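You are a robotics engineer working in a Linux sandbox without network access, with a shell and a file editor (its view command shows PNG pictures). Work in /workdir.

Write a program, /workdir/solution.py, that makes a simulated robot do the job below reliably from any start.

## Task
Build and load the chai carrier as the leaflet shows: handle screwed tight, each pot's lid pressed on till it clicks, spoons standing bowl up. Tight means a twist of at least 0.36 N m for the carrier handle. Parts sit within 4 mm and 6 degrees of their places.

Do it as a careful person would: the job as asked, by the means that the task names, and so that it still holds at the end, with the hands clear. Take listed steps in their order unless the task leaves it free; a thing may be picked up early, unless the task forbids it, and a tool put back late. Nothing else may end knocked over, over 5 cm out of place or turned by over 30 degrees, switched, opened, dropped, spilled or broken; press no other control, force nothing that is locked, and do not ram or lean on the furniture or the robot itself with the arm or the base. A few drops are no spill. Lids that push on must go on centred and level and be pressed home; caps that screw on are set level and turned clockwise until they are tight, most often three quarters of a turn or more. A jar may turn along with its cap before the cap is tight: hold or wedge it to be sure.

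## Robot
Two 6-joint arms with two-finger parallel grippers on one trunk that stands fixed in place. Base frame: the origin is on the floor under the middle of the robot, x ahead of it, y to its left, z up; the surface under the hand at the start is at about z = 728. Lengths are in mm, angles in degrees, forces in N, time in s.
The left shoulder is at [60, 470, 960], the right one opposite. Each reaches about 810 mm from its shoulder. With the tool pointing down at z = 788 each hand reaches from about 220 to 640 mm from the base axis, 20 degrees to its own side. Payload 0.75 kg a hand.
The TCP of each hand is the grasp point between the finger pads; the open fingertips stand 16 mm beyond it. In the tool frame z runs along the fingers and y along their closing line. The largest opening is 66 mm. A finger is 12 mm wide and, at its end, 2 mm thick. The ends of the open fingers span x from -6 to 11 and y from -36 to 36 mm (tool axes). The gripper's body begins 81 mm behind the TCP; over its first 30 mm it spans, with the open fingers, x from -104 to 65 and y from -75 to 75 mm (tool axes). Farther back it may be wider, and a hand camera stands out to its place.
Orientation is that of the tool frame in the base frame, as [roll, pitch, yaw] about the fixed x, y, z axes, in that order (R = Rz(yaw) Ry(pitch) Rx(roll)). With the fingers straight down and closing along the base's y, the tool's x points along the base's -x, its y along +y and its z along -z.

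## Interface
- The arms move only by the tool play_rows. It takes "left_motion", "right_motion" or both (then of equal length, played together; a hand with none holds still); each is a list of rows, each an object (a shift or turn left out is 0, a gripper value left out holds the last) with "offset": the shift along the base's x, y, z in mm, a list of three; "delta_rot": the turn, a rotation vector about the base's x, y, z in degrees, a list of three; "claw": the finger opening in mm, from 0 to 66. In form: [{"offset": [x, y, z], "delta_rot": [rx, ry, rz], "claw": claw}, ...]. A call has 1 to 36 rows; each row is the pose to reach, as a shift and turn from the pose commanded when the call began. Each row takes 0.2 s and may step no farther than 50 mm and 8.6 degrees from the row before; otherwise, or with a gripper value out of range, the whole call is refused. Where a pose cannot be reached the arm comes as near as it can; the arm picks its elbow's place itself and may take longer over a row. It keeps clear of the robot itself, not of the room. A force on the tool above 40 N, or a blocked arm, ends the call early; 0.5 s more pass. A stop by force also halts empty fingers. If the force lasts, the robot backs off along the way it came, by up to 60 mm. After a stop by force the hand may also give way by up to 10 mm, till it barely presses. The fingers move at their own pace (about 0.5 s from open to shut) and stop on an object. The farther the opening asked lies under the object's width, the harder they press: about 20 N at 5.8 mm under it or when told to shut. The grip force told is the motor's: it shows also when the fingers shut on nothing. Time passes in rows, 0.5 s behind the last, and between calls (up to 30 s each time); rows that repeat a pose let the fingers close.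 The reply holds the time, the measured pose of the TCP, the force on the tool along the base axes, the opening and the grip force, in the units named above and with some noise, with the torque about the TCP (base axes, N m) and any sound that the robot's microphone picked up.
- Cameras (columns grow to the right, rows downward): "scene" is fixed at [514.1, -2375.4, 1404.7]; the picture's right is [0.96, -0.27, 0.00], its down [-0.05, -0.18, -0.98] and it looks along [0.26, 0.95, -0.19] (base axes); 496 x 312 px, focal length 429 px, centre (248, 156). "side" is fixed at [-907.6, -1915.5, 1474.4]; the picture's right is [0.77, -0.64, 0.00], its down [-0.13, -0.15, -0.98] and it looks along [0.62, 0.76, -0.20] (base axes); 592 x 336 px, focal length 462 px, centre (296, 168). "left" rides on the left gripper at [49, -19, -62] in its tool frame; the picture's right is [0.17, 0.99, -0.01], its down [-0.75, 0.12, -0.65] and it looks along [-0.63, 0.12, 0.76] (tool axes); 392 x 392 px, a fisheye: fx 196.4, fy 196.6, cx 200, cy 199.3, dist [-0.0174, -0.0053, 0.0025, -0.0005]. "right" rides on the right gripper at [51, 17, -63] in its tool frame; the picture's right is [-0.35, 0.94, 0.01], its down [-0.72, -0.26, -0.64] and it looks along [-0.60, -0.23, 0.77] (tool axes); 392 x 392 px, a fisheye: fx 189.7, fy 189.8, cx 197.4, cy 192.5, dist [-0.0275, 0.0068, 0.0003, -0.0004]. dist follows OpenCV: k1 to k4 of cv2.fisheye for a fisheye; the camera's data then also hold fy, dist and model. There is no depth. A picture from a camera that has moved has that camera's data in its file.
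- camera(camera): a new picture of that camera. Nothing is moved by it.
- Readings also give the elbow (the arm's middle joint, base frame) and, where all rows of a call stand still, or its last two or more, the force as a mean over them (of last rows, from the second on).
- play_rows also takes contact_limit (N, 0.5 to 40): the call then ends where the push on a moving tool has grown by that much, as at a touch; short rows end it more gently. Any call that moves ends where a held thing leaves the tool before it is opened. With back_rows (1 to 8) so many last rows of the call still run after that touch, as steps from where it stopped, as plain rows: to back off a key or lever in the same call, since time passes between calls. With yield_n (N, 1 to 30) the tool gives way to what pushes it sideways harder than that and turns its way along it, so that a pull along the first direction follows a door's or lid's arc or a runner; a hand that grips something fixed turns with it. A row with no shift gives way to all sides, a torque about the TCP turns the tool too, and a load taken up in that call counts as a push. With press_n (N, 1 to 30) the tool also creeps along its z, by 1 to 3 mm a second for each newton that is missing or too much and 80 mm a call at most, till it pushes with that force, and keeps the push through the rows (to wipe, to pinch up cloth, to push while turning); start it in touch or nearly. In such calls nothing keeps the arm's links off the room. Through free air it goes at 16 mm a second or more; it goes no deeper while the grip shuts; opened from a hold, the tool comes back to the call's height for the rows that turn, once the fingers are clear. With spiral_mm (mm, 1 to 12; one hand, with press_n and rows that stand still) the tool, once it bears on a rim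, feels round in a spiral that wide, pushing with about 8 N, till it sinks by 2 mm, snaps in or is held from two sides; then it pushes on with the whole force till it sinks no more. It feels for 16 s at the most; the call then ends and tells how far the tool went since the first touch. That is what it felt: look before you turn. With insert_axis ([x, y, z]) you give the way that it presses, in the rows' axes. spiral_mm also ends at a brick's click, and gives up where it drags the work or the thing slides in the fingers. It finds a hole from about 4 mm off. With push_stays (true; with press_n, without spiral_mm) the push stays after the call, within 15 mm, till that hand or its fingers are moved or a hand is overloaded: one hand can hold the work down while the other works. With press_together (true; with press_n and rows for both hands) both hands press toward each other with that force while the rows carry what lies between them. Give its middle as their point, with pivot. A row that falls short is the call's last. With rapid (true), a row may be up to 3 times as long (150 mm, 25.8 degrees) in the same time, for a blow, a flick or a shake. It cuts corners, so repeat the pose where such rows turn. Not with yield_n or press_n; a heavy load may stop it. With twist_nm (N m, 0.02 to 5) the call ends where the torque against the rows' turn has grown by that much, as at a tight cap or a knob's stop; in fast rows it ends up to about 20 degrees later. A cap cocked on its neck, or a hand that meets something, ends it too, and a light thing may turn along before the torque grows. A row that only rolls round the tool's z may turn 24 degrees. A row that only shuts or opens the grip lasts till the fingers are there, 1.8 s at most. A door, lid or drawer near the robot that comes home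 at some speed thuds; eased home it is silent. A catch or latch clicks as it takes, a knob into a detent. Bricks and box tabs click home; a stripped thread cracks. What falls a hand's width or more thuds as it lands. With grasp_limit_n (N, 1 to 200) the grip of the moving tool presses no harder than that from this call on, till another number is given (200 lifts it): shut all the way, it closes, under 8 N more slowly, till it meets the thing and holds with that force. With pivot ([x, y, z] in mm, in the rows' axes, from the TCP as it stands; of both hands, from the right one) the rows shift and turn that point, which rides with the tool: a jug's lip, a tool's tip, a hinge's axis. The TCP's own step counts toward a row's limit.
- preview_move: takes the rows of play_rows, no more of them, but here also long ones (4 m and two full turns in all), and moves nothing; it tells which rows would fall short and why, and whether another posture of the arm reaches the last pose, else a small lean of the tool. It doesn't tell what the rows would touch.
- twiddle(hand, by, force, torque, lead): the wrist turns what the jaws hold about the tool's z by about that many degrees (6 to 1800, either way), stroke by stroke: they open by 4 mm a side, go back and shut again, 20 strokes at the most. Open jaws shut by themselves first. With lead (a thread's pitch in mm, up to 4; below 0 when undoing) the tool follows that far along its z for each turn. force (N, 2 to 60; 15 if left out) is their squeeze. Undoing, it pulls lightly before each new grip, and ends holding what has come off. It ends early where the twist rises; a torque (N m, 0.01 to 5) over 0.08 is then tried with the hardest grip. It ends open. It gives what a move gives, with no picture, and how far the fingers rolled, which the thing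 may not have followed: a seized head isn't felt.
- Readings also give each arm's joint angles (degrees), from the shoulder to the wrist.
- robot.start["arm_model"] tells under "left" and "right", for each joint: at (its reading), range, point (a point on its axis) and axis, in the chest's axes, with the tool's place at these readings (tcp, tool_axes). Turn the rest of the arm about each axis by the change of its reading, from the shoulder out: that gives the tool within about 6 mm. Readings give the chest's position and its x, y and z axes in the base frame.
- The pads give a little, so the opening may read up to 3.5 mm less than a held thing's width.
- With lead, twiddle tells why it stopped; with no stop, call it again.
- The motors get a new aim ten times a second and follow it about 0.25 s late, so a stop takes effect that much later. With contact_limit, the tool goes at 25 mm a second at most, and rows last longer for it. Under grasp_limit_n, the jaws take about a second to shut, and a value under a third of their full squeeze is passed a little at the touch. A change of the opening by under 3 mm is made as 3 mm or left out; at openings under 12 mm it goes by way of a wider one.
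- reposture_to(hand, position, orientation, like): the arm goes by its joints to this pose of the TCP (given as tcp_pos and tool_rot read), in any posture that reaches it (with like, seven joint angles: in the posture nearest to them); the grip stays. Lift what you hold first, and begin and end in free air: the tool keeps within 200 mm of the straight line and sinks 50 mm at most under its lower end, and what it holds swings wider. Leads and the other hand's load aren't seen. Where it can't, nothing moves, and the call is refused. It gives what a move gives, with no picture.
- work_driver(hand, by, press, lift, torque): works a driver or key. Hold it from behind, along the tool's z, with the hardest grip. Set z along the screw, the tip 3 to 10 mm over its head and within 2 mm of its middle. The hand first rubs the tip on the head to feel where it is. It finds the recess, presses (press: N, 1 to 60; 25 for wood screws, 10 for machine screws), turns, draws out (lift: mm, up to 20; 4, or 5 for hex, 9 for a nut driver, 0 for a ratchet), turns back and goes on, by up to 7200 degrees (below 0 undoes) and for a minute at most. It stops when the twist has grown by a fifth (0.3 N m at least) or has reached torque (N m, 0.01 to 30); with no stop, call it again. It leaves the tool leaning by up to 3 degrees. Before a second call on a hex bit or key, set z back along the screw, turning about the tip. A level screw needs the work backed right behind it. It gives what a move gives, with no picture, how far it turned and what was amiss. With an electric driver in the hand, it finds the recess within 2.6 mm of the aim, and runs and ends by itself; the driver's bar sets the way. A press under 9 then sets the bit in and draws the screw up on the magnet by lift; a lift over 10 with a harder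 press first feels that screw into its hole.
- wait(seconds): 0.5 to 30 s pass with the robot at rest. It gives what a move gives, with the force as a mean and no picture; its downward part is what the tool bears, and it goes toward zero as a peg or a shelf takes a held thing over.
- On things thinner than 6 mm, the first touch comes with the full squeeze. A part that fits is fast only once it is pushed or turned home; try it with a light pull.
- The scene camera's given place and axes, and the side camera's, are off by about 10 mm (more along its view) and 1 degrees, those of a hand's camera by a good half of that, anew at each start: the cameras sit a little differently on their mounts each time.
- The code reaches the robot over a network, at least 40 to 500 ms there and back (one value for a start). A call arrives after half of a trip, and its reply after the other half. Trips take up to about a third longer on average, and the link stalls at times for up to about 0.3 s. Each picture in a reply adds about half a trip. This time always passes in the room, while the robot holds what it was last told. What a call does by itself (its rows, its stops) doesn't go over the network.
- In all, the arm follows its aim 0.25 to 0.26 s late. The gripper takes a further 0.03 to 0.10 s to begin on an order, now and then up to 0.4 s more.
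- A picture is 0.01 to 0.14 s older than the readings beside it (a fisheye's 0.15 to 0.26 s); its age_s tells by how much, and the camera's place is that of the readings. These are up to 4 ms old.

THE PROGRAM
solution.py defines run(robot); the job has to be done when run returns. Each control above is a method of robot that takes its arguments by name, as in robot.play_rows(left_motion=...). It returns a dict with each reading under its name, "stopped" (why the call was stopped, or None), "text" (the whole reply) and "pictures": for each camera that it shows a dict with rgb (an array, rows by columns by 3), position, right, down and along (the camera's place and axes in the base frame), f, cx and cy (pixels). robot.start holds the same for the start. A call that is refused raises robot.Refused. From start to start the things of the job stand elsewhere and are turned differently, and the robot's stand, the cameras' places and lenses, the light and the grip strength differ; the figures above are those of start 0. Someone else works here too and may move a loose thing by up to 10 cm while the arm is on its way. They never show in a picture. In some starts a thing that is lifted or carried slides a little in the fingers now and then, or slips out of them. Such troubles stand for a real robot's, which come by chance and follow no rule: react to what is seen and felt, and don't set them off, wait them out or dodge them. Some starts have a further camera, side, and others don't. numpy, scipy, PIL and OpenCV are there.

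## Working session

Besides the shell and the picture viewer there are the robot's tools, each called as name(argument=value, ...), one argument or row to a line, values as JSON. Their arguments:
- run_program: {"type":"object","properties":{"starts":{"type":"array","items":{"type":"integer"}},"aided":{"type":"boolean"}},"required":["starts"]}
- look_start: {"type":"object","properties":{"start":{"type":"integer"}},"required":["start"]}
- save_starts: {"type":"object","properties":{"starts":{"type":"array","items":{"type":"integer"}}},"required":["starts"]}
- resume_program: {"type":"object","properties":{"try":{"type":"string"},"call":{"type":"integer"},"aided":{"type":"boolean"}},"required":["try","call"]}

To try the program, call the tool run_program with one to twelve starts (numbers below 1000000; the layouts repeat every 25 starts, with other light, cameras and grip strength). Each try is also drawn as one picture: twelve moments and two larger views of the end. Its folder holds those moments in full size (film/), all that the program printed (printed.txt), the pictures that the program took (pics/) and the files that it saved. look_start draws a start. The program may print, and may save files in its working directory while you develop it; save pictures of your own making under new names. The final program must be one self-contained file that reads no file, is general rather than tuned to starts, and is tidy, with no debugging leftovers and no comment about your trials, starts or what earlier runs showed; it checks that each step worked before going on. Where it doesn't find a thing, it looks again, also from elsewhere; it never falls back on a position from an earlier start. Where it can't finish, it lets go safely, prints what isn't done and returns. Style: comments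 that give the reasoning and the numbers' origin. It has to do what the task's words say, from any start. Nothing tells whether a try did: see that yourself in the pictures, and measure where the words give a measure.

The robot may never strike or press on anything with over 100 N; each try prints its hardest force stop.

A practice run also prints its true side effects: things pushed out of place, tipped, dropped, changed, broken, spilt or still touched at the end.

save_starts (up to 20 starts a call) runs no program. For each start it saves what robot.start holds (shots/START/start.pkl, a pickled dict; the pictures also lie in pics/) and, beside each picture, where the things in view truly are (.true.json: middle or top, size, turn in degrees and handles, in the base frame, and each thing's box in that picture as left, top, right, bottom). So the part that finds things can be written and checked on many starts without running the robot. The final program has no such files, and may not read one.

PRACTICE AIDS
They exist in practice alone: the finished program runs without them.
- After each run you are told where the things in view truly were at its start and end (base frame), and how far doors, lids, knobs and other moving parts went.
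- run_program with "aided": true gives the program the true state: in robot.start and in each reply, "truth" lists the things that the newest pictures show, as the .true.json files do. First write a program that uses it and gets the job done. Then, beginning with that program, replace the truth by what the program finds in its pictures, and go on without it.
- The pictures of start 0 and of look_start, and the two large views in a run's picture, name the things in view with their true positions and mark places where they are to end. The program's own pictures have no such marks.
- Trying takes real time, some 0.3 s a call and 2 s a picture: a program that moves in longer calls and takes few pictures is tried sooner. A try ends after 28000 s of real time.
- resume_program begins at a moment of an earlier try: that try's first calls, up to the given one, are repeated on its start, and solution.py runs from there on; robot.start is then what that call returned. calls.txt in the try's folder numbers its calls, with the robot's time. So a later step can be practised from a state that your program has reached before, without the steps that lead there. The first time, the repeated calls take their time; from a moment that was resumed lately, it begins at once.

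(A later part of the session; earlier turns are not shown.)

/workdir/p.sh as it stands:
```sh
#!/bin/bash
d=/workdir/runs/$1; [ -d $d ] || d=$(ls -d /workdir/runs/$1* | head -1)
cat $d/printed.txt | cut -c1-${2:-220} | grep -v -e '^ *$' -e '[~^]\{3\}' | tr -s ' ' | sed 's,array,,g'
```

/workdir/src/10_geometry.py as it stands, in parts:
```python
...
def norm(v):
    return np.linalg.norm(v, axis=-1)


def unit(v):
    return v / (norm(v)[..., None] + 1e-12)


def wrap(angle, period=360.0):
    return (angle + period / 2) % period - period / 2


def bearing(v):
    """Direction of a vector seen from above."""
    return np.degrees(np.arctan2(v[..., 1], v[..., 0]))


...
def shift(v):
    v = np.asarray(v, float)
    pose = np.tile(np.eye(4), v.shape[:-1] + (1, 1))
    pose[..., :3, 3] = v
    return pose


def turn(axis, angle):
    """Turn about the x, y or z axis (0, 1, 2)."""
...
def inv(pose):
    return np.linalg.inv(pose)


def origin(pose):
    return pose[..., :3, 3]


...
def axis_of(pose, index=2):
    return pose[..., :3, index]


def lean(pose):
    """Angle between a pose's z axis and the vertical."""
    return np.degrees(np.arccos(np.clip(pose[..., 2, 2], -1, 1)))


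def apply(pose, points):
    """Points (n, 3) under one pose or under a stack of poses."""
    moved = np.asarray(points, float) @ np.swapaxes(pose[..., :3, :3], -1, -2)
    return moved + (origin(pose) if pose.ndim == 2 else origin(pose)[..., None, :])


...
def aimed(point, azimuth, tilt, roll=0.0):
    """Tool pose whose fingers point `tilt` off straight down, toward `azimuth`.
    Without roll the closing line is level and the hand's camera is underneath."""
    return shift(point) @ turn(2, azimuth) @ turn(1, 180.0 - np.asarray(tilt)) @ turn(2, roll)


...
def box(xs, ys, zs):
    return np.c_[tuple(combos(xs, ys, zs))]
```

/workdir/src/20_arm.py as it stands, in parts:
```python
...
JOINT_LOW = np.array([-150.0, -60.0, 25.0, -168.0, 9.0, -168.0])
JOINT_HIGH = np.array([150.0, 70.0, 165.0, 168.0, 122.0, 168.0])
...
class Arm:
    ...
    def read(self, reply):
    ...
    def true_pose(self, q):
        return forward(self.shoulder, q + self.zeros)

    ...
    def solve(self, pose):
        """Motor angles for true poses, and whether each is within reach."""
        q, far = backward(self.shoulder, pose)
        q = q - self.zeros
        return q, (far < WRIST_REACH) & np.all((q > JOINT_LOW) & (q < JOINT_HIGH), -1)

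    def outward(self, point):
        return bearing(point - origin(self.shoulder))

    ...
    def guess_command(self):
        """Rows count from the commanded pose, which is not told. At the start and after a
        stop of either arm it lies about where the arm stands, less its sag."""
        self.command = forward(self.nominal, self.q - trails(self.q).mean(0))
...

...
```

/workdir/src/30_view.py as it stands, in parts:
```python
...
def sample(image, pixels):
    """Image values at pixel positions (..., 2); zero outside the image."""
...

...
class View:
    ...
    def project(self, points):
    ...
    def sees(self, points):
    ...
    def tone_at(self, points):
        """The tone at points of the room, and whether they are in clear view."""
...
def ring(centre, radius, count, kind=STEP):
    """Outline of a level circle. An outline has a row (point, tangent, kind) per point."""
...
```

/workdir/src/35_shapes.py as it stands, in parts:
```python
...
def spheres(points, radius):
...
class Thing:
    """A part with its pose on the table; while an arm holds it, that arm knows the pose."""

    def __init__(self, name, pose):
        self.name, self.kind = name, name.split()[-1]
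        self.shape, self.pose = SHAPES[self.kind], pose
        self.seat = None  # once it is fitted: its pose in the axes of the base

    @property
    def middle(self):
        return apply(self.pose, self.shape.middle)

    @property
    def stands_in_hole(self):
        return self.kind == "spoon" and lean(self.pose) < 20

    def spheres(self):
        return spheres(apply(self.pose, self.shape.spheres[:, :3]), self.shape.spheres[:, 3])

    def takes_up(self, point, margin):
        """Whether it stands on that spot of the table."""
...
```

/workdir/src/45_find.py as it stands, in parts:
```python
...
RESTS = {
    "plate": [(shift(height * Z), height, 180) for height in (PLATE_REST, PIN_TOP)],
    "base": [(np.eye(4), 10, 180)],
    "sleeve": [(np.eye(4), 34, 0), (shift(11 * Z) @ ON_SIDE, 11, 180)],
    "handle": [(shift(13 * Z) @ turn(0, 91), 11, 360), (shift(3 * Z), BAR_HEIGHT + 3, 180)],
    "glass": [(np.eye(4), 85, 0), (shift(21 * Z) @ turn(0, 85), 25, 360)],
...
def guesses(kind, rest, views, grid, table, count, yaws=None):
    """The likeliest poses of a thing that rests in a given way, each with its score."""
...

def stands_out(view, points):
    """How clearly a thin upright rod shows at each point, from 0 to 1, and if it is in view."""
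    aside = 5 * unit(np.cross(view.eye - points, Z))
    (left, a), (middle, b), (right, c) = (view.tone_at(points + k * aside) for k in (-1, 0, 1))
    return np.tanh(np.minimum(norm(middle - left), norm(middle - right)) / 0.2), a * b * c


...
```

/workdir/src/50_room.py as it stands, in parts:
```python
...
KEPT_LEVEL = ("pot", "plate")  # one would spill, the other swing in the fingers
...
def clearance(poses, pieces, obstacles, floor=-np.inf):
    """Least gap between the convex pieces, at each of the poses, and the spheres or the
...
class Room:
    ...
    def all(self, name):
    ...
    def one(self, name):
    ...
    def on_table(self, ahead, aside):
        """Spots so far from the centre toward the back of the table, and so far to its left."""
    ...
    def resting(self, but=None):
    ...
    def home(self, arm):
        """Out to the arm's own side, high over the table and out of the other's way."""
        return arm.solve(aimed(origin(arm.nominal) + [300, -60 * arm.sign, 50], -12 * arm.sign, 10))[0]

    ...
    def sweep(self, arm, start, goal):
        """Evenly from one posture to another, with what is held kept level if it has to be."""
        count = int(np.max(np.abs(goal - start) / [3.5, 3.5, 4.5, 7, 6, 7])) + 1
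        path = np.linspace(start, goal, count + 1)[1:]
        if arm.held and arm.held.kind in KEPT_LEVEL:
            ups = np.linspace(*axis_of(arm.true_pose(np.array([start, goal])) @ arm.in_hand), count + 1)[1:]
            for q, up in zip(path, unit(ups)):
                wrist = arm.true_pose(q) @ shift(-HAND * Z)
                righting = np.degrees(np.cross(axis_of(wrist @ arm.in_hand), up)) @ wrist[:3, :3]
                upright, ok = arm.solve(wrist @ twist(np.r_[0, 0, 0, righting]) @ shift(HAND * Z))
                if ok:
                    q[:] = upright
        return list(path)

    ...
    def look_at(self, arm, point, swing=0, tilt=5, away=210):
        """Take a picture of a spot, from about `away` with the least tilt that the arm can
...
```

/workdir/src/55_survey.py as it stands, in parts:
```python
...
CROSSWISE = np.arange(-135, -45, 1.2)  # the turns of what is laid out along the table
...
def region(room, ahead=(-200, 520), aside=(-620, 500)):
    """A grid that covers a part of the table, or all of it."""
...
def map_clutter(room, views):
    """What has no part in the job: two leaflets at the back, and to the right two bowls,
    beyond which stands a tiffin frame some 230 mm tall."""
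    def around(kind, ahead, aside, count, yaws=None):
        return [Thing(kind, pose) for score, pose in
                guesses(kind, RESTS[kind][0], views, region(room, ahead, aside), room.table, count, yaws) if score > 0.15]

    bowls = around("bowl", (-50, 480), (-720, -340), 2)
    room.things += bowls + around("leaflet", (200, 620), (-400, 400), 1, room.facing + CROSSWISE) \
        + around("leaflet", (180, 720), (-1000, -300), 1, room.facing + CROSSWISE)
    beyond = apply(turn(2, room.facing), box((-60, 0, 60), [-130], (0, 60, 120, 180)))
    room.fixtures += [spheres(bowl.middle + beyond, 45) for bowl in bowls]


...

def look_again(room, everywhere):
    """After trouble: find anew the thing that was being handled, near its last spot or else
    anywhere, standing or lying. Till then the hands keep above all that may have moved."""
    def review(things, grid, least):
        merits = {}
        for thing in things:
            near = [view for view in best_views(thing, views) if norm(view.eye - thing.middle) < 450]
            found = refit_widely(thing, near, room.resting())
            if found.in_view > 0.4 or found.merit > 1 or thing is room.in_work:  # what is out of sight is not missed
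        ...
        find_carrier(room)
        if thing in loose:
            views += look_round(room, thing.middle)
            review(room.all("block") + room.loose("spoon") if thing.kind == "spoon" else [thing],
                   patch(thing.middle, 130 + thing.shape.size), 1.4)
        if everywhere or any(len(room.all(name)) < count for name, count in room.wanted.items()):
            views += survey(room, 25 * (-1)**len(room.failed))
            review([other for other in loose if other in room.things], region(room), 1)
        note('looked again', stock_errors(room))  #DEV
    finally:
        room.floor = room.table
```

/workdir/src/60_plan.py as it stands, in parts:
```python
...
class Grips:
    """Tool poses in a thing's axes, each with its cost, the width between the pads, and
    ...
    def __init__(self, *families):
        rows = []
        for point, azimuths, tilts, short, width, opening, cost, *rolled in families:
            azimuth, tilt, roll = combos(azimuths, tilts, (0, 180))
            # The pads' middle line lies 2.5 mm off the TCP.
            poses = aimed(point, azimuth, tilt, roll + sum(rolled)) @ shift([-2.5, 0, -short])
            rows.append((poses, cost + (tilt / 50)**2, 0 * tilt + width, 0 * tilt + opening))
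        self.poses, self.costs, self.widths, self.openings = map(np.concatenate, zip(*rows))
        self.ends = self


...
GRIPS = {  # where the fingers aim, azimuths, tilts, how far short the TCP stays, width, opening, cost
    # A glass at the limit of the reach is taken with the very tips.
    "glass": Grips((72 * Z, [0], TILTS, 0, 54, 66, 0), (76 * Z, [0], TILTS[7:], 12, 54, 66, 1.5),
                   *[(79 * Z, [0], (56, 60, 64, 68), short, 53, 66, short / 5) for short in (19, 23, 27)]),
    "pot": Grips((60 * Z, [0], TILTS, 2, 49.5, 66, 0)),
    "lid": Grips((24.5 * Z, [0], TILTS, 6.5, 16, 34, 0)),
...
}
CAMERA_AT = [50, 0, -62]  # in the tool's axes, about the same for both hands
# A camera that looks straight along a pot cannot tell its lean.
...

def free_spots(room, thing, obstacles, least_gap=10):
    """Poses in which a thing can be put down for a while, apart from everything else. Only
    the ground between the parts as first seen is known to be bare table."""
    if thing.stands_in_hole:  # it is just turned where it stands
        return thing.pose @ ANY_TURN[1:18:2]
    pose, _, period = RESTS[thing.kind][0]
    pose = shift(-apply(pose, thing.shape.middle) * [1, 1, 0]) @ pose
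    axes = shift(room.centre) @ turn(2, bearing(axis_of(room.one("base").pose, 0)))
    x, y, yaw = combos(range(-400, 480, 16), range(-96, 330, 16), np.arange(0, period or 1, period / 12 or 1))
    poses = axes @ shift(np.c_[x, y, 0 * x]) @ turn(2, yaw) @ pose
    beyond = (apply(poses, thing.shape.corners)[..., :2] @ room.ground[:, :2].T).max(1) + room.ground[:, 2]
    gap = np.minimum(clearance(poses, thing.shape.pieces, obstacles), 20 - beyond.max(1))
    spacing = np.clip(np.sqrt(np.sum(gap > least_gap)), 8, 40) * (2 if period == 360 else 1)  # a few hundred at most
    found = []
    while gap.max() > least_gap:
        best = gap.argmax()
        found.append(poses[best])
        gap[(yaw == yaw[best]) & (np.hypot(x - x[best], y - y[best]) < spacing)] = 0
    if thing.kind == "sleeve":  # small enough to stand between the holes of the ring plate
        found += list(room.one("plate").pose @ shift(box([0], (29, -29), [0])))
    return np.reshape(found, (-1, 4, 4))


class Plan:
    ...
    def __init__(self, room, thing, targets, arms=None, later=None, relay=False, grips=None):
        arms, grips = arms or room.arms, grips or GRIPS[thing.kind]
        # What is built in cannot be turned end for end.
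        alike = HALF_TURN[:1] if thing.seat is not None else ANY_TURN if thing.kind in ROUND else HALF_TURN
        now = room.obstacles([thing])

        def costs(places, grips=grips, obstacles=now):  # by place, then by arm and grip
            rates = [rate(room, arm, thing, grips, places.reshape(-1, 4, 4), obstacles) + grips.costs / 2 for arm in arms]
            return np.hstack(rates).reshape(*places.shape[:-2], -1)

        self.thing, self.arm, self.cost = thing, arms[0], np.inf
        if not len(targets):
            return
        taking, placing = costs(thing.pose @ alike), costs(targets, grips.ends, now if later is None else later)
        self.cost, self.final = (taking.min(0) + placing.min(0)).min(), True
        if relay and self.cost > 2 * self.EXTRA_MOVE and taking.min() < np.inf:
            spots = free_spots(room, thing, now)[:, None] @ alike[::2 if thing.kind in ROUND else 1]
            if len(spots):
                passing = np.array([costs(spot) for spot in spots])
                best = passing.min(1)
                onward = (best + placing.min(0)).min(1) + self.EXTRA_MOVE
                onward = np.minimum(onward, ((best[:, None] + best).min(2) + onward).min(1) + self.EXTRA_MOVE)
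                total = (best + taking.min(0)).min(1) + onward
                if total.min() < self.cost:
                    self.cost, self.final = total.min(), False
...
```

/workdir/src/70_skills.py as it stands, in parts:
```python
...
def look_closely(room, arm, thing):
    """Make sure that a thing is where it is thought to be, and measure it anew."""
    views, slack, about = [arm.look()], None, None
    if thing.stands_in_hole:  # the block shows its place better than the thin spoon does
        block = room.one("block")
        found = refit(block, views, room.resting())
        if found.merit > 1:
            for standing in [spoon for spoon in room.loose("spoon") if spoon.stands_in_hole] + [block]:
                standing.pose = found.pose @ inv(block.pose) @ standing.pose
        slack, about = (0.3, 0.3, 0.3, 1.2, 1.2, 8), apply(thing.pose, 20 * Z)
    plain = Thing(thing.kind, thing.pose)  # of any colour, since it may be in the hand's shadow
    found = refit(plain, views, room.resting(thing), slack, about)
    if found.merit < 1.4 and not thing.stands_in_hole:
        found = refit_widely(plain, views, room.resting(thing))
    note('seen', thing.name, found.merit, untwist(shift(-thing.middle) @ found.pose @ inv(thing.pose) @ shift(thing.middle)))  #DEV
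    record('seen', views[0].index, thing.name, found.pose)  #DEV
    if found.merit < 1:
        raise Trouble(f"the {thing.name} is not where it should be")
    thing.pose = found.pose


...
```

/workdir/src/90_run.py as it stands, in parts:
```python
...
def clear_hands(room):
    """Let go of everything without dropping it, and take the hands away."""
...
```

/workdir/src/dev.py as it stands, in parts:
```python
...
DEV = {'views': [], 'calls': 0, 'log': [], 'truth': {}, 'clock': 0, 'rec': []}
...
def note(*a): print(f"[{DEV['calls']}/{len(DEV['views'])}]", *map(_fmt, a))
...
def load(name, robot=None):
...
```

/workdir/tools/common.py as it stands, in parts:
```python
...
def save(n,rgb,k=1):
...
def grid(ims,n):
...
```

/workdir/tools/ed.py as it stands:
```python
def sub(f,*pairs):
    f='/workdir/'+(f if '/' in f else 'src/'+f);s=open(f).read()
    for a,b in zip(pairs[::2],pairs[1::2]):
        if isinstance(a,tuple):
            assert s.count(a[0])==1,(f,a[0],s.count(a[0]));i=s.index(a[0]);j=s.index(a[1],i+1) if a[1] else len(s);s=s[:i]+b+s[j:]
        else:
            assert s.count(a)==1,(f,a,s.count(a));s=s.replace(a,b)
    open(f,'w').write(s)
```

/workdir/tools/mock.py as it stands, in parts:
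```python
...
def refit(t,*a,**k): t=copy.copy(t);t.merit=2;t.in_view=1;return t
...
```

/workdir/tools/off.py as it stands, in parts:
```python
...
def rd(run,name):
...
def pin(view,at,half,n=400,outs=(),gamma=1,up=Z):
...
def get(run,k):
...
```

```bash
cd /workdir/tools && cat > x.py <<'E'
exec(open('off.py').read())
seen={}
for d in sorted(glob.glob('/workdir/runs/0[456]*/ck_0.pkl')):
    run=d.split('/')[-2];s=int(run.split('start')[1])
    try: room=get(run,0)
    except Exception as e: continue
    b,p=room.one('base'),room.one('plate');f=np.mean([wrap(bearing(axis_of(t.pose,1)),180) for t in (b,p)]);A=inv(shift(room.centre)@turn(2,f))
    row=[*apply(A,b.middle)[:2]]
    for t in room.all('leaflet'): row+=[*apply(A,t.middle)[:2],wrap(bearing(axis_of(t.pose,0))+90-f)]
    row=np.int32(row)
    if not any(len(r)==len(row) and np.abs(r-row).max()<25 for _,r in seen.get(s%25,[])): seen.setdefault(s%25,[]).append((run,row))
for k in sorted(seen):
    for run,row in seen[k]: print(k,run,*row)
E
python3 x.py
```

```text
0 040_start0 212 34 394 87 -4 436 -592 4
1 041_start26 186 -9 373 -21 -11 319 -643 -2
2 046_start152 198 -27 386 22 9 426 -612 4
2 052_start202 199 -25 378 66 10 677 -371 4
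3 041_start28 180 43 362 69 -5 359 -605 1
4 046_start154 176 12 354 -10 -1 348 -650 -2
5 050_start180 175 -25 355 -28 -3 315 -668 -4
6 045_start31 183 53 391 102 8 405 -595 2
7 040_start7 179 -9 399 3 -1 360 -649 0
8 040_start8 182 16 400 15 2 418 -611 4
9 047_start159 189 -39 365 24 -4 331 -674 -1
10 045_start35 187 -23 385 -4 5 359 -641 0
11 047_start161 178 -4 354 1 4 326 -665 -2
12 040_start12 195 -18 404 -65 2 339 -660 -3
13 040_start13 199 -14 379 25 -3 352 -644 -1
14 040_start14 195 -33 367 -118 -2 234 -691 -10
14 064_start214 195 -31 166 5 4 235 -692 -10
15 041_start40 174 -6 410 -11 -6 318 -654 -5
16 041_start41 218 21 398 -5 3 397 -635 1
17 048_start167 184 22 381 81 10 377 -639 1
18 048_start168 209 17 418 41 2 431 -615 3
19 045_start44 201 -4 406 -64 -11 327 -680 -4
20 046_start170 185 46 419 68 14 447 -558 5
21 040_start21 192 32 379 27 13 491 -550 12
22 049_start172 179 9 364 -4 0 265 -674 -5
23 051_start198 180 -6 363 -19 0 361 -655 -1
24 040_start24 200 15 405 56 -8 389 -637 0
```

```bash
cd /workdir/tools && cat > x.py <<'E'
exec(open('off.py').read())
room=get('064_start221',2);arm=room.arms[1]
L={c:r for c,n,kw,r in rd('064_start221','log')};H=[r[3] for r in rd('064_start221','rec') if r[0]=='hold' and r[3][1]=='rest'][0]
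for a in room.arms: a.read(L[202])
arm.held=Thing('rest',H[2]);room.things.append(arm.held);arm.in_hand=inv(arm.pose)@H[2]
pieces=[apply(arm.in_hand,p) for p in arm.held.shape.pieces]
P=arm.true_pose(room.home(arm))[None]
print(origin(P),apply(P[0]@arm.in_hand,0*Z),[clearance(P,pieces,f) for f in room.fixtures],[(t.name,clearance(P,pieces,t.spheres())) for t in room.all('leaflet')])
for up in (50,80,110,140):
    print(up,[(t,*arm.solve(aimed(origin(arm.nominal)+[300,60,up],12,t))) for t in (10,20)])
print(JOINT_LOW,JOINT_HIGH)
E
python3 x.py | sed 's/array//g' | tr -s ' '; cd ..; ./p.sh 064_start220 210 | grep -e missing -e "spoon \["; ./p.sh 064_start220 190 | sed -n '/CHECKPOINT 12/,/CHECKPOINT 14/p' | grep -v "carrier 0" | head -60
```

```text
[[ 360.1 -410. 1009.9]] [ 360.43 -500.96 983.79] [([30.]), ([-9.32]), ([30.])] [('leaflet', ([30.])), ('leaflet', ([30.]))]
50 [(10, ([ 11.77, -15.99, 117.35, -0.65, 69.34, -2.34]), np.True_), (20, ([ 11.71, -22.16, 124.43, -0.53, 58.44, -2.46]), np.True_)]
80 [(10, ([ 11.78, -16.8 , 112.3 , -0.66, 75.2 , -2.33]), np.True_), (20, ([ 11.71, -23.09, 119.37, -0.54, 64.43, -2.43]), np.True_)]
110 [(10, ([ 11.79, -17.03, 106.77, -0.66, 80.96, -2.32]), np.True_), (20, ([ 11.72, -23.4 , 113.88, -0.55, 70.23, -2.41]), np.True_)]
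140 [(10, ([ 11.79, -16.69, 100.72, -0.66, 86.67, -2.31]), np.True_), (20, ([ 11.73, -23.14, 107.93, -0.55, 75.91, -2.39]), np.True_)]
[-150. -60. 25. -168. 9. -168.] [150. 70. 165. 168. 122. 168.]
[86/38] spoon [-22. 0. 6.] 1.59 1.45
[86/38] spoon [22. 0. 6.] 1.41 1.17
[86/38] missing ['sleeve'] [('handle', ([ 373.5, -391.6, 743.3]), 10)]
[121/54] missing ['sleeve'] [('handle', ([ 373.5, -391.6, 743.3]), 10)]
[156/70] missing [] [('handle', ([ 373.5, -391.6, 743.3]), 10)]
[772/149] CHECKPOINT 12 clock 1243.8
[772/149] PLAN green pot right True 2.34 41.97 42.0 [ 0.3 0.4 63.2] [ 366.9 -265. 734.2]
[776/150] seen green pot 2.2 [-0.5 1.9 -0.1 -0. -0. 0. ]
[780/150] at [-0.9 -0. 0. 0.1 -0.4 -0. ]
[781/150] width 47.2 [-2. 0.3 0.2 -0. -0.4 0.3]
[783/151] hold green pot 0.92 97 [-2.7 -1.1 0.7 -1. 2.6 0.9] 47.2
[784/151] !!MOVED green fennel pot [455.0, 123.0, 816.0] [532.0, 139.0, 755.0] 90 hands [414, 180]
[784/151] robot says {'stopped': 'stopped in row 5 (right hand): the held thing left the tool; the commanded pose is now the measured one', 'stopped in row 5 (right hand)': 'the held thin
Trouble with the green pot in its hole: the green pot has slipped out of the fingers.
[784/151] TROUBLE Trouble at insert>hover>travel>_devfollow>follow>play
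[798/155] looked again [('glass', ([ 438.8, -180.1, 776.5]), 10), ('glass', ([341.6, -10.9, 776.5]), 10), ('glass', ([349.3, -88.5, 776.5]), 11), ('glass', ([428.9, -80.
[798/155] PLAN green pot left False 7.11 27.81 63.0 [ 0. 0.6 63.1] [358.6 80.2 729.3]
[802/156] seen green pot 2.54 [-0.4 -0.4 0.4 0.3 -0.5 1.6]
[804/156] at [-0.4 1.1 -0.2 0.1 -0.1 -0.2]
[805/156] width 47.3 [ 0.1 1.9 -0.2 -0.3 0. -0.3]
[807/157] hold green pot 0.98 56 [ 1.7 -0.3 1.1 0. -0. -0. ] 47.3
[810/158] hold green pot 0.98 55 [ 0.7 -0.1 1.1 -0. -0. 0. ] 47.3
[811/158] put [-0.2 -0.1 -1.8]
[814/159] seen green pot 2.25 [2.8 1.7 0.5 0. 0. 0. ]
[814/159] PLAN green pot right True 1.16 21.0 21.0 [-0.3 1.6 62.8] [ 366.9 -265.6 734. ]
[820/160] seen green pot 1.93 [-3.6 -1.1 -0.7 0. 0. 0. ]
[824/160] at [-2.1 -1.2 -2.5 0. 0. 0.1]
[825/160] width 47.2 [-2.7 -1.1 -2.5 0.1 0. 0.2]
[827/161] hold green pot 0.82 92 [-2.1 0.1 0.2 -0.9 2. 0.4] 47.2
[830/162] hold green pot 0.8 92 [ 0.4 0.2 0. -0. 0. -0. ] 47.2
[835/162] over [ 0.6 -0.5 3.5]
[836/162] enter 1.0 [-0.3 0.4 -6.3] [ 1.6 -1. 4.3]
[839/162] down True [-0.4 0.2 1.3] [(([127.5, -40.5]), 4.0, 178)]
[842/163] INSPECT green pot 1.56 1.5 0.72 [0. 0.1 0.1] 0.73 [(([126.5, -40.4]), 5.0, 180)]
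[842/163] CHECKPOINT 13 clock 1365.3
[842/163] PLAN white lid right True 0.85 7.01 7.0 [ 1.7 0.3 31.3] [ 445.9 -257.9 796. ]
[846/164] seen white lid 1.4 [ 0.3 0.1 -0.3 0. 0. -0. ]
[851/164] at [-4.8 -0.3 -4.9 0.1 -0.7 0.2]
[852/164] width 14.8 [-4.8 -0.3 -4.8 0.1 -0.7 0.2]
[854/165] hold white lid 0.88 78 [-0.4 0.8 0.8 -0. -0. 0. ] 14.8
[857/166] hold white lid 0.68 78 [ 0.1 0. -0. 0. -0. -0. ] 14.8
[862/166] over [0.2 1.1 3.9]
[863/166] enter 1.2 [-0.4 0.1 -6.1] [2. 1.4 5.3]
[863/166] press 6 [0. 0. 0.] [2. 1.4 5.3] [-15. 26. 5.]
[864/166] press 10 [-0. -0.6 -1.8] [ 6. 2.7 15.1] [-12. 32. 1.]
[865/166] robot says {'heard': 'snap'}
[865/166] press 14 [ 0. -0.9 -2.5] [ 5.1 2.4 15.8] [-21. 30. 11.]
[866/166] eased [ 0.1 -1.1 -2.1] [-1.7 -1.1 -0.1] [-10. 2. 2.]
[874/166] down True [ 0.9 -0.2 -0.6] [(([128. , 40.8]), 66.0, 0)]
[877/167] INSPECT white lid 1.02 1.12 1.0 [ 1. 0. -0.1] 2.44 [(([129. , 40.7]), 66.0, 0)]
[877/167] CHECKPOINT 14 clock 1409.0
```

```bash
cd /workdir/tools && cat > e.py <<'E'
from ed import *
sub('50_room.py','''out of the other's way."""
        return arm.solve(aimed(origin(arm.nominal) + [300, -60 * arm.sign, 50],''','''out of the other's way."""
        return arm.solve(aimed(origin(arm.nominal) + [300, -60 * arm.sign, 110 if arm.held else 50],''')
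sub('55_survey.py',('''        return [Thing(kind, pose) for score, pose in
''','''    beyond = apply'''),'''        sides = ConvexHull(room.on_table(ahead, aside)[:, :2]).equations
        found = [Thing(kind, pose) for score, pose in
                 guesses(kind, RESTS[kind][0], views, region(room, ahead, aside), room.table, 30, yaws) if score > 0.15]
        return [thing for thing in found if np.all(sides @ np.r_[thing.middle[:2], 1] < 0)][:count]

    bowls = around("bowl", (-50, 480), (-720, -340), 2)
    room.things += bowls + around("leaflet", (310, 520), (-250, 250), 1, room.facing + CROSSWISE) \\
        + around("leaflet", (180, 600), (-850, -450), 1, room.facing + CROSSWISE)
''')
E
python3 e.py; cat > x.py <<'E'
exec(open('off.py').read())
ims=[]
for run,idx in (('064_start220',[152,153,154,155,156,157,158,159,160,162]),):
    V=rd(run,'views')
    for i in idx:
        t=[t for t in V[i].truth if 'green fennel' in t['name']][0];print(i,t['centre'],t['tilt'])
        ims.append(pin(V[i],t['centre'],60,240,gamma=.7))
    t=[t for t in V[149].truth if 'green fennel' in t['name']][0];ims.append(pin(V[149],t['centre'],60,240,gamma=.7))
    for i in (150,):
        t=[t for t in V[i].truth if 'green fennel' in t['name']][0];ims.append(pin(V[i],t['centre'],60,240,gamma=.7))
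    for i in (144,146,148):
        t=[t for t in V[i].truth if 'white sugar' in t['name']][0];ims.append(pin(V[i],t['centre'],60,240,gamma=1))
save('a',grid(ims,5))
E
python3 x.py | tr '\n' ';'
```

```text
152 [532.0, 139.0, 755.0] 90;153 [532.0, 139.0, 755.0] 90;154 [532.0, 139.0, 755.0] 90;155 [532.0, 139.0, 755.0] 90;156 [533.0, 138.0, 805.0] 90;157 [364.0, 86.0, 782.0] 179;158 [366.0, 85.0, 765.0] 180;159 [366.0, 85.0, 765.0] 180;160 [365.0, 83.0, 813.0] 180;162 [375.0, -260.0, 770.0] 180;
```

View /workdir/view/a.png

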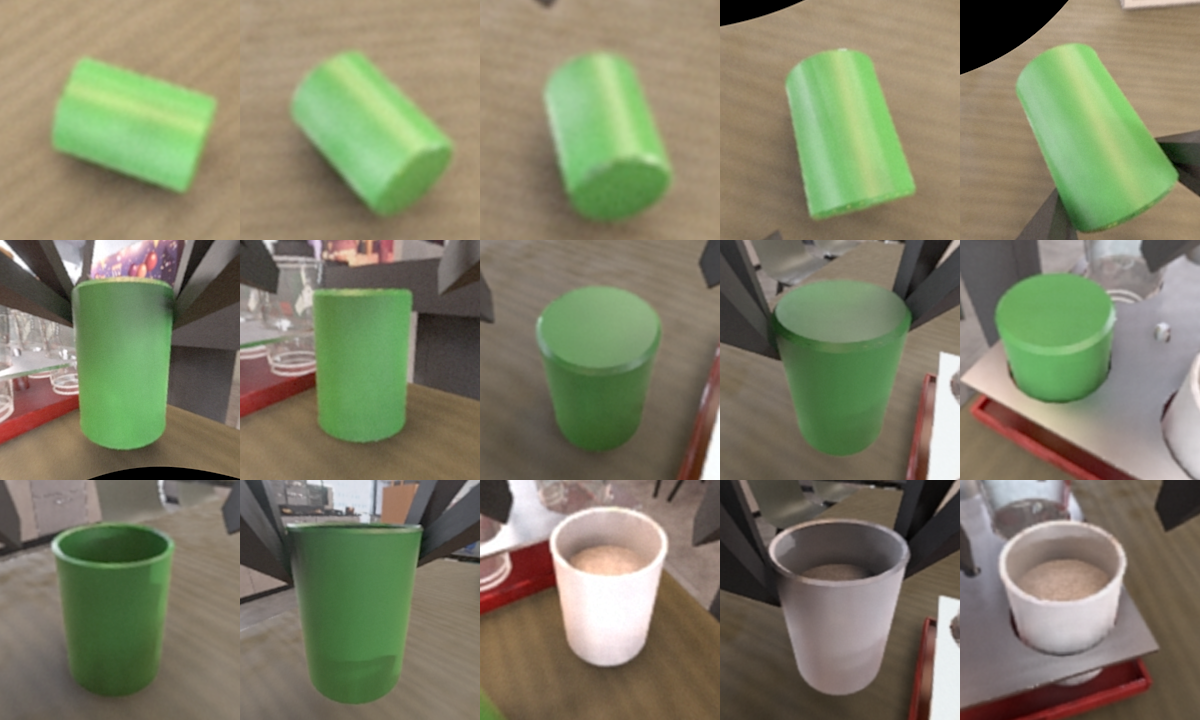

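```bash
cd /workdir/tools && cat > x.py <<'E'
exec(open('off.py').read())
D=box(np.arange(-18,19,3.),np.arange(-18,19,3.),[0]);D=D[norm(D)<18.5]
def stat(v,pose,z,room=None):
    P=apply(pose,D+z*Z);n=axis_of(pose)*(1 if z>30 else -1);c=unit(v.eye-P.mean(0))@n
    if c<.2 or v.sees(P).mean()<1 or norm(v.eye-P.mean(0))>330: return
    t=sample(v.tone,v.project(P));A=np.c_[D[:,:2],np.ones(len(D))];r=t-A@np.linalg.lstsq(A,t,rcond=None)[0]
    rim=apply(pose,ring(z*Z,23.3,24)[:,:3]);tr=np.median(sample(v.tone,v.project(rim)),0)
    return c,norm(v.eye-P.mean(0)),100*norm(t.std(0)),100*norm(r.std(0)),100*(t.mean(0)-tr).mean()
M={'green pot':[],'white pot':[]}
for d in sorted(glob.glob('/workdir/runs/05[12]*'))+sorted(glob.glob('/workdir/runs/064*')):
    run=d.split('/')[-1];R=[r[3] for r in rd(run,'rec') if r[0]=='seen' and 'pot' in r[3][1]]
    if not R: continue
    V=load(d+'/views.pkl')
    def view(i):
        v=V[i]
        if v.rgb.ndim<3: v.rgb=cv2.imdecode(v.rgb,-1);v.clear=cv2.imdecode(v.clear,-1)
        return v
    done=set()
    for i,name,pose in R:
        T=[t for t in V[i].truth if t['name'].startswith(name[:5]) and t['name'].endswith('pot')]
        if not T: continue
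        if T[0]['tilt']<20:
            for j in {i}|{j for j in range(20,len(V)) if any(t['centre']==T[0]['centre'] for t in V[j].truth) and j<38}:
                s=stat(view(j),pose,69.3)
                if s: M[name].append(s)
        else:
            for j in range(len(V)):
                if j not in done and any(t['centre']==T[0]['centre'] for t in V[j].truth):
                    done.add(j)
                    for z in (0,69.3):
                        s=stat(view(j),pose,z)
                        if s and (T[0]['tilt']<120 or j<164): print(run,j,T[0]['tilt'],np.int32(axis_of(pose)*(10 if z else -10)),np.round(s,1))
for k,m in M.items():
    m=np.array(m)
    for lo,hi in ((.2,.4),(.4,.7),(.7,1)):
        s=m[(m[:,0]>lo)&(m[:,0]<=hi)];print(k,lo,len(s),*np.percentile(s[:,2:],[0,5,50,100],axis=0).T.round(1)) if len(s) else 0
E
python3 x.py | tr -s ' '
```

```text
052_start206 149 90 [-7 -6 0] [ 0.2 310.5 23. 7.2 8.1]
052_start206 150 90 [-7 -6 0] [ 0.5 326.9 21.4 10.1 -3. ]
052_start206 151 90 [-7 -6 0] [ 1. 116.2 6.3 5.8 -2.5]
052_start206 155 90 [-7 -6 0] [ 0.3 293.9 22.9 8.4 5.8]
052_start206 165 90 [-7 -6 0] [ 0.4 320.4 20.6 8.5 1.3]
052_start206 174 90 [-7 -6 0] [ 1. 116.6 6.3 5.8 -4.2]
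052_start206 178 90 [-7 -6 0] [ 0.3 292. 23.1 8.9 6. ]
052_start206 197 90 [-7 -6 0] [ 1. 117.4 6.5 6.1 -3.1]
052_start206 201 90 [-7 -6 0] [ 0.3 293.6 23.1 8.5 10.4]
052_start206 211 90 [-7 -6 0] [ 0.4 321.3 20.4 8.8 2. ]
064_start220 153 90 [-8 -5 0] [ 0.3 286.3 5.6 2.1 -7. ]
064_start220 154 90 [-8 -5 0] [ 0.5 307. 6.3 2. -13.4]
064_start220 159 180 [0 0 9] [ 0.7 110.8 10. 1.8 7.9]
064_start220 162 180 [0 0 9] [ 0.7 113.1 2.1 1.8 -6.7]
green pot 0.2 11 [ 6.7 6.9 12.3 19.1] [ 2.4 3.2 6.1 11.7] [-51.4 -48.9 -40.6 -25.6]
green pot 0.4 70 [ 8.1 13.9 26.1 41.2] [ 5.4 10. 18.2 25.7] [-55.4 -51.1 -39.6 3.5]
green pot 0.7 149 [13.9 20.7 29.2 43.9] [10.3 13. 16.5 22.7] [-54.5 -44.4 -30. -9.2]
white pot 0.2 4 [ 9.3 9.7 12.3 16.8] [4.8 4.9 5.7 8.4] [-29.6 -29.6 -26.4 -17. ]
white pot 0.4 103 [10.9 12.5 18.3 28.1] [ 5.6 8. 13.9 23.7] [-54.8 -46.2 -31.5 -11.2]
white pot 0.7 136 [ 3.8 15.8 22.3 34.7] [ 3.4 9.5 13.6 24.1] [-51.9 -44.9 -28.8 0.9]
```

```bash
cd /workdir/tools && cp x.py mouth.py; cat > x.py <<'E'
exec(open('off.py').read())
ims=[];run='052_start206';V=rd(run,'views')
pose=[r[3][2] for r in rd(run,'rec') if r[0]=='seen' and 'green pot' in r[3][1]][-1];print(origin(pose),axis_of(pose))
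for i in range(146,175):
    v=V[i];t=[t for t in v.truth if 'green fennel' in t['name']]
    if not t: continue
    t=t[0];c=unit(v.eye-t['centre'])@axis_of(pose)
    if v.sees(np.array([t['centre']])).all() and norm(v.eye-t['centre'])<420 and t['tilt']>50: print(i,round(c,2),round(norm(v.eye-t['centre'])),end=';');ims.append(pin(v,t['centre'],55,170,gamma=.7))
save('a',grid(ims[:14],7))
E
python3 x.py
```

```text
[608.4   94.74 753.2 ] [-0.73 -0.69  0.04]
148 0.02 290;149 0.33 318;150 0.59 341;151 0.98 142;153 -0.2 308;154 0.13 305;155 0.43 303;156 0.82 415;165 0.52 333;166 -0.22 320;167 -0.03 263;170 -0.03 404;171 0.19 356;174 0.98 142;
```

View /workdir/view/a.png

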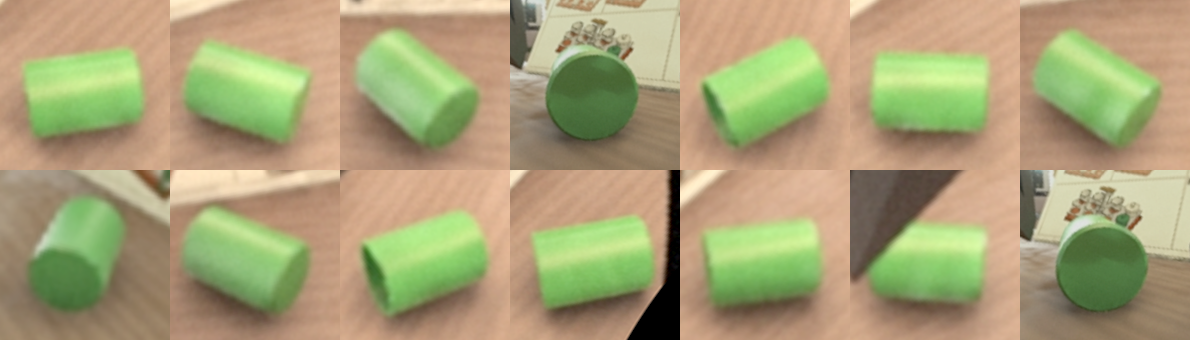

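```bash
cd /workdir/tools && python3 - <<'E'
s=open('mouth.py').read()
s=s.replace("100*norm(t.std(0)),100*norm(r.std(0)),100*(t.mean(0)-tr).mean()","100*(tr.mean()-np.percentile(t.mean(1),15)),100*(np.percentile(t.mean(1),90)-np.percentile(t.mean(1),10))")
s=s.replace("""        else:
            for j in range(len(V)):""","""        else:
            if T[0]['tilt']<120: pose=refit(Thing('pot',pose),[view(j) for j in range(len(V)) if any(t['centre']==T[0]['centre'] for t in V[j].truth) and 200<norm(V[j].eye-T[0]['centre'])<340]).pose
            for j in range(len(V)):""").replace("c<.2","c<.15").replace("[0,5,50,100]","[0,5,20,50]")
open('mouth.py','w').write(s)
E
python3 mouth.py | tr -s ' '; sed -n '/    def sees/,/    def find_edges/p' ../src/30_view.py
```

```text
052_start206 150 90 [-6 -7 0] [ 0.4 324.4 18.2 15.7]
052_start206 151 90 [-6 -7 0] [ 0.9 111.9 22.8 9.1]
052_start206 153 90 [6 7 0] [ 0.2 296.1 29.1 26.9]
052_start206 155 90 [-6 -7 0] [ 0.2 292. 12.9 18.6]
052_start206 165 90 [-6 -7 0] [ 0.3 318.7 14. 13.1]
052_start206 166 90 [6 7 0] [ 0.2 305.6 40.5 36. ]
052_start206 169 90 [6 7 0] [ 0.2 323. 37.6 25.1]
052_start206 174 90 [-6 -7 0] [ 0.9 112.4 26.5 8.8]
052_start206 176 90 [6 7 0] [ 0.2 293.1 24.5 21.4]
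052_start206 178 90 [-6 -7 0] [ 0.3 290. 10.4 14.8]
052_start206 191 90 [6 7 0] [ 0.2 309.1 32.2 29.2]
052_start206 197 90 [-6 -7 0] [ 0.9 113.1 21.1 9. ]
052_start206 199 90 [6 7 0] [ 0.2 292.1 22.5 21.2]
052_start206 201 90 [-6 -7 0] [ 0.3 291.6 10.2 20.2]
052_start206 211 90 [-6 -7 0] [ 0.3 319.6 14. 13. ]
052_start206 212 90 [6 7 0] [ 0.2 305.8 38. 30.8]
052_start206 215 90 [6 7 0] [ 0.2 323.2 30.9 19.4]
064_start220 153 90 [-8 -5 0] [ 0.3 286.2 12.5 7.7]
064_start220 154 90 [-8 -5 0] [ 0.5 307.2 18.1 9.2]
064_start220 159 180 [0 0 9] [ 0.7 110.8 -1. 15. ]
064_start220 162 180 [0 0 9] [ 0.7 113.1 7.8 2.7]
green pot 0.2 11 [31.3 32.1 39.5 44.5] [ 9.8 10. 10.9 15.5]
green pot 0.4 70 [ 1.7 35. 44.2 52. ] [10.7 17.9 26.9 36.7]
green pot 0.7 149 [19.2 31.2 41.9 51.3] [17.4 27.6 33.9 44.4]
white pot 0.2 4 [28.2 28.4 29. 32.7] [12.8 13.5 15.7 18.1]
white pot 0.4 103 [19. 27.1 35.6 42.6] [16. 17.6 22.1 27.3]
white pot 0.7 136 [ 1.8 28.7 38.5 44. ] [ 5.8 23.1 27.8 34.1]
    def sees(self, points):
        return (sample(self.clear, self.project(points)) > 0) & past_deck(self.eye, points)

    def across(self, points, tangents):
        """Pixels of outline points, and the unit vectors across the outline there."""
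        pixels = self.project(points)
        along = unit(self.project(points + 0.1 * tangents) - pixels)
        return pixels, along[..., ::-1] * [-1, 1]

    def find_edges(self, outline, reach):
```

```bash
cd /workdir/tools && cat > e.py <<'E'
from ed import *
sub('35_shapes.py','''    def spheres(self):''','''    @property
    def toppled(self):
        return self.kind in ("glass", "pot", "sleeve") and lean(self.pose) > 45

    def spheres(self):''')
sub('45_find.py','''def stands_out(view, points):''','''POT_ENDS = np.array([shift(69.3 * Z), shift(1 * Z) @ turn(0, 180)])


def hollow(end, views):
    """Over 0 if that end of a pot is its mouth. How much darker than its rim it is and how
    uneven add up to 0.1 to 0.35 for the bottom, and to 0.45 to 1 for the mouth."""
    votes = 0.0
    for view in views:
        facing = unit(apply(inv(end), view.eye))[2]
        tone, clear = view.tone_at(apply(end, np.vstack([ring(0, radius, 24)[:, :3] for radius in (23.3, 7, 12, 17)])))
        if facing > 0.15 and clear.all():
            dark, light = np.percentile(tone[24:].mean(1), (12, 90))
            votes += facing * np.clip(np.median(tone[:24].mean(1)) + light - 2 * dark - 0.4, -0.25, 0.25)
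            note('hollow', facing, np.median(tone[:24].mean(1)) + light - 2 * dark)  #DEV
    return votes


def stands_out(view, points):''')
sub('55_survey.py','''def look_again(room, everywhere):''','''def find_mouth(room, pot):
    """A toppled pot has the same outline either way round: look at its ends, as far as the arms get."""
    views = [view for arm in room.arms for end in pot.pose @ POT_ENDS for view in room.look_at(
        arm, pot.middle, np.clip(wrap(bearing(-axis_of(end)) - arm.outward(pot.middle)), -60, 60), 30, 150)]
    found = refit(pot, views, room.resting())
    if found.merit > 1:
        pot.pose = found.pose
    top, bottom = (hollow(end, views) for end in pot.pose @ POT_ENDS)
    note('MOUTH', len(views), found.merit, top, bottom, axis_of(pot.pose))  #DEV
    if bottom > top:
        pot.pose = pot.pose @ POT_ENDS[1] @ inv(POT_ENDS[0])


def look_again(room, everywhere):''',
'''        note('looked again',''','''        for pot in [other for other in room.things if other.kind == "pot" and other.toppled]:
            find_mouth(room, pot)
        note('looked again',''')
sub('60_plan.py','''        rows = []
        for point''','''        self.families, rows = families, []
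        for point''',
'''CAMERA_AT = [50''','''# A part that has toppled may also be taken by its middle, to be turned round as it lies.
TOPPLED_GRIPS = {kind: Grips(*GRIPS[kind].families, (z * Z, [0], np.arange(63, 141, 7), short, width, opening, 0))
                 for kind, z, short, width, opening in (("glass", 48, 2, 50.5, 66), ("pot", 38, 2, 49.5, 66), ("sleeve", 17, 10, 22, 40))}
CAMERA_AT = [50''',
'def free_spots(room, thing, obstacles, least_gap=10):','def free_spots(room, thing, obstacles, least_gap=10, way=0):',
'pose, _, period = RESTS[thing.kind][0]','pose, _, period = RESTS[thing.kind][way]',
'''    if thing.kind == "sleeve":  # small''','''    if thing.kind == "sleeve" and not way:  # small''',
"grips or GRIPS[thing.kind]","grips or (TOPPLED_GRIPS if thing.toppled else GRIPS)[thing.kind]",
'''            spots = free_spots(room, thing, now)[:, None] @ alike''','''            spots = np.vstack([free_spots(room, thing, now, way=way) for way in range(1 + thing.toppled)])
            spots = spots[:, None] @ alike''')
sub('50_room.py','''        if arm.held and arm.held.kind in KEPT_LEVEL:
            ups''','''        if arm.held and arm.held.kind in KEPT_LEVEL and not arm.held.toppled:
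            ups''')
sub('70_skills.py','''    plain = Thing(thing.kind, thing.pose)''','''    if thing.toppled:  # seen end on, it hardly shows how it is turned
        slack = (8, 8, 1, 0.5, 0.5, 1.5)
    plain = Thing(thing.kind, thing.pose)''')
E
python3 e.py; cd ..; cat > exp/r.py <<'E'
RESUME=('064_start220',12);DEV['last']=13
_res=resume
def resume(robot,room,steps):
    room,steps=_res(robot,room,steps)
    for a in room.arms: a.read(robot.start);a.guess_command()
    room.in_work=room.one('green pot');room.in_work.pose=shift([50,0,0])@room.in_work.pose;clear_hands(room);look_again(room,False)
    return room,steps
E
./build.sh exp/r.py; ./p.sh 052_start206 150 | grep -e CHECKPOINT\ 1 -e TROUBLE -e MOVED | head
```

```text
[109/42] CHECKPOINT 1 clock 208.3
[166/58] TROUBLE Trouble at fit_plate>best_place
[304/92] !!MOVED carrier handle [456.0, -346.0, 773.0] [420.0, -303.0, 743.0] 91 hands [761, 150]
[304/92] TROUBLE Trouble at screw_on_handle>insert>hover>travel>_devfollow>follow>play
[719/130] CHECKPOINT 10 clock 1152.0
[739/134] CHECKPOINT 11 clock 1209.5
[787/142] CHECKPOINT 12 clock 1290.9
[815/147] TROUBLE Trouble at insert>fetch>pick>move>_devfollow>follow>play
[835/152] TROUBLE Trouble at insert>fetch>pick>grasp>settle>move
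[891/175] TROUBLE Trouble at insert>fetch>pick>grasp>settle>move
```

resume_program(
  try="064_start220",
  call=784,
  aided=true,
)

```text
start 220: the program ran to its end; ended at 1411 s after 72 calls; force stops 0; side effects: none; picture: runs/065_start220/film.png
truly, at the start (base frame, mm): carrier base middle [592.0, -99.0, 758.0], turned -91.0 degrees; spacer sleeve middle [677.0, -355.0, 747.0], turned -56.0 degrees; ring plate middle [405.0, -137.0, 747.0], turned -94.0 degrees; cutting glass middle [380.0, 138.0, 772.0], turned -8.0 degrees; cutting glass middle [395.0, 245.0, 772.0], turned -136.0 degrees; cutting glass middle [580.0, -492.0, 772.0], turned -1.0 degrees; cutting glass middle [522.0, 261.0, 772.0], turned 24.0 degrees; cutting glass middle [614.0, -379.0, 772.0], turned -39.0 degrees; cutting glass middle [594.0, 113.0, 772.0], turned 138.0 degrees; white sugar pot middle [677.0, 223.0, 765.0], turned 165.0 degrees; green fennel pot middle [455.0, 122.0, 765.0], turned -161.0 degrees; stirring spoon middle [423.0, -414.0, 796.0], turned -131.0 degrees; stirring spoon middle [423.0, -460.0, 796.0], turned -169.0 degrees; carrier handle middle [383.0, -388.0, 745.0], turned -39.0 degrees; white pot lid middle [663.0, -450.0, 743.0], turned -120.0 degrees; green pot lid middle [531.0, -378.0, 743.0], turned -82.0 degrees
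truly, at the end (base frame, mm): carrier base middle [402.0, -130.0, 758.0], turned -84.0 degrees; spacer sleeve middle [403.0, -130.0, 752.0], turned 21.0 degrees; ring plate middle [403.0, -130.0, 770.0], turned 96.0 degrees; cutting glass middle [359.0, -84.0, 777.0], turned -76.0 degrees; cutting glass middle [351.0, -7.0, 777.0], turned -131.0 degrees; cutting glass middle [447.0, -174.0, 777.0], turned -48.0 degrees; cutting glass middle [429.0, 1.0, 777.0], turned 19.0 degrees; cutting glass middle [367.0, -182.0, 777.0], turned 67.0 degrees; cutting glass middle [439.0, -78.0, 777.0], turned 124.0 degrees; white sugar pot middle [456.0, -253.0, 770.0], turned 114.0 degrees; green fennel pot middle [376.0, -262.0, 770.0], turned 103.0 degrees; stirring spoon middle [423.0, -460.0, 796.0], turned -169.0 degrees; carrier handle middle [402.0, -130.0, 842.0], turned 32.0 degrees; white pot lid middle [663.0, -450.0, 743.0], turned -120.0 degrees; green pot lid middle [531.0, -378.0, 743.0], turned -82.0 degrees; spoon block middle [422.0, -406.0, 748.0], turned -89.0 degrees
```

```bash
cd /workdir && ./p.sh 065 150 | grep -v "carrier 0"
```

```text
[795/7] hollow 0.62 0.22
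[795/7] hollow 0.62 0.24
[795/7] hollow 0.26 0.46
[795/7] MOUTH 3 1.98 -0.21 0.02 [-0.9 -0.5 0. ]
[795/7] looked again [('glass', ([ 438.7, -180. , 776.5]), 10), ('glass', ([341.7, -10.7, 776.5]), 10), ('glass', ([349.3, -88.3, 776.
[795/7] PLAN green pot left False 8.22 22.41 70.0 [-0.2 -1. 63. ] [357.2 96.2 729.3]
[801/8] seen green pot 2.74 [ 2.4 -0. 0. 0. -0. 0.7]
[803/8] at [-0.2 -0.2 -1.3 0. 0. -0. ]
[804/8] width 47.2 [-0.4 -1.2 -0.6 0.3 -0.1 -0.1]
[806/9] hold green pot 0.98 55 [-0.2 0.5 1.4 -0. 0. 0. ] 47.2
[809/10] hold green pot 0.98 55 [ 0.1 -0.2 0.5 -0. -0. 0. ] 47.2
[811/10] put [ 2.1 -0.3 -0.3]
[814/11] seen green pot 2.43 [ 3.1 0.7 0.4 -0. 0. -0. ]
[814/11] PLAN green pot right True 1.19 21.0 21.0 [ 0.3 -1.6 62.8] [ 366.7 -265.5 734. ]
[820/12] seen green pot 2.09 [-1.8 -0.1 -0.5 0. 0. -0. ]
[824/12] at [-0.4 -0.2 0.3 0. -0.1 0.1]
[825/12] width 48.4 [-0.4 -0.5 0.3 0. -0.1 0.1]
[827/13] hold green pot 0.81 92 [-1.1 0.1 1.4 -0.2 0.4 0.1] 48.4
[830/14] hold green pot 0.81 91 [ 0.4 0.5 -1.3 -0. -0. 0. ] 48.4
[835/14] over [-0.2 1.3 3.4]
[836/14] enter 1.0 [ 0.3 1.1 -5.5] [2.1 0.5 5.1]
[841/14] down True [-0.2 -0.2 0.6] [(([128.6, -39.7]), 5.0, 0)]
[844/15] INSPECT green pot 1.83 1.83 0.72 [ 0.6 -0.4 -0. ] 1.89 [(([128.6, -39.7]), 5.0, 0)]
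[844/15] CHECKPOINT 13 clock 1410.8
real 143 MB 298 cpu 25
```

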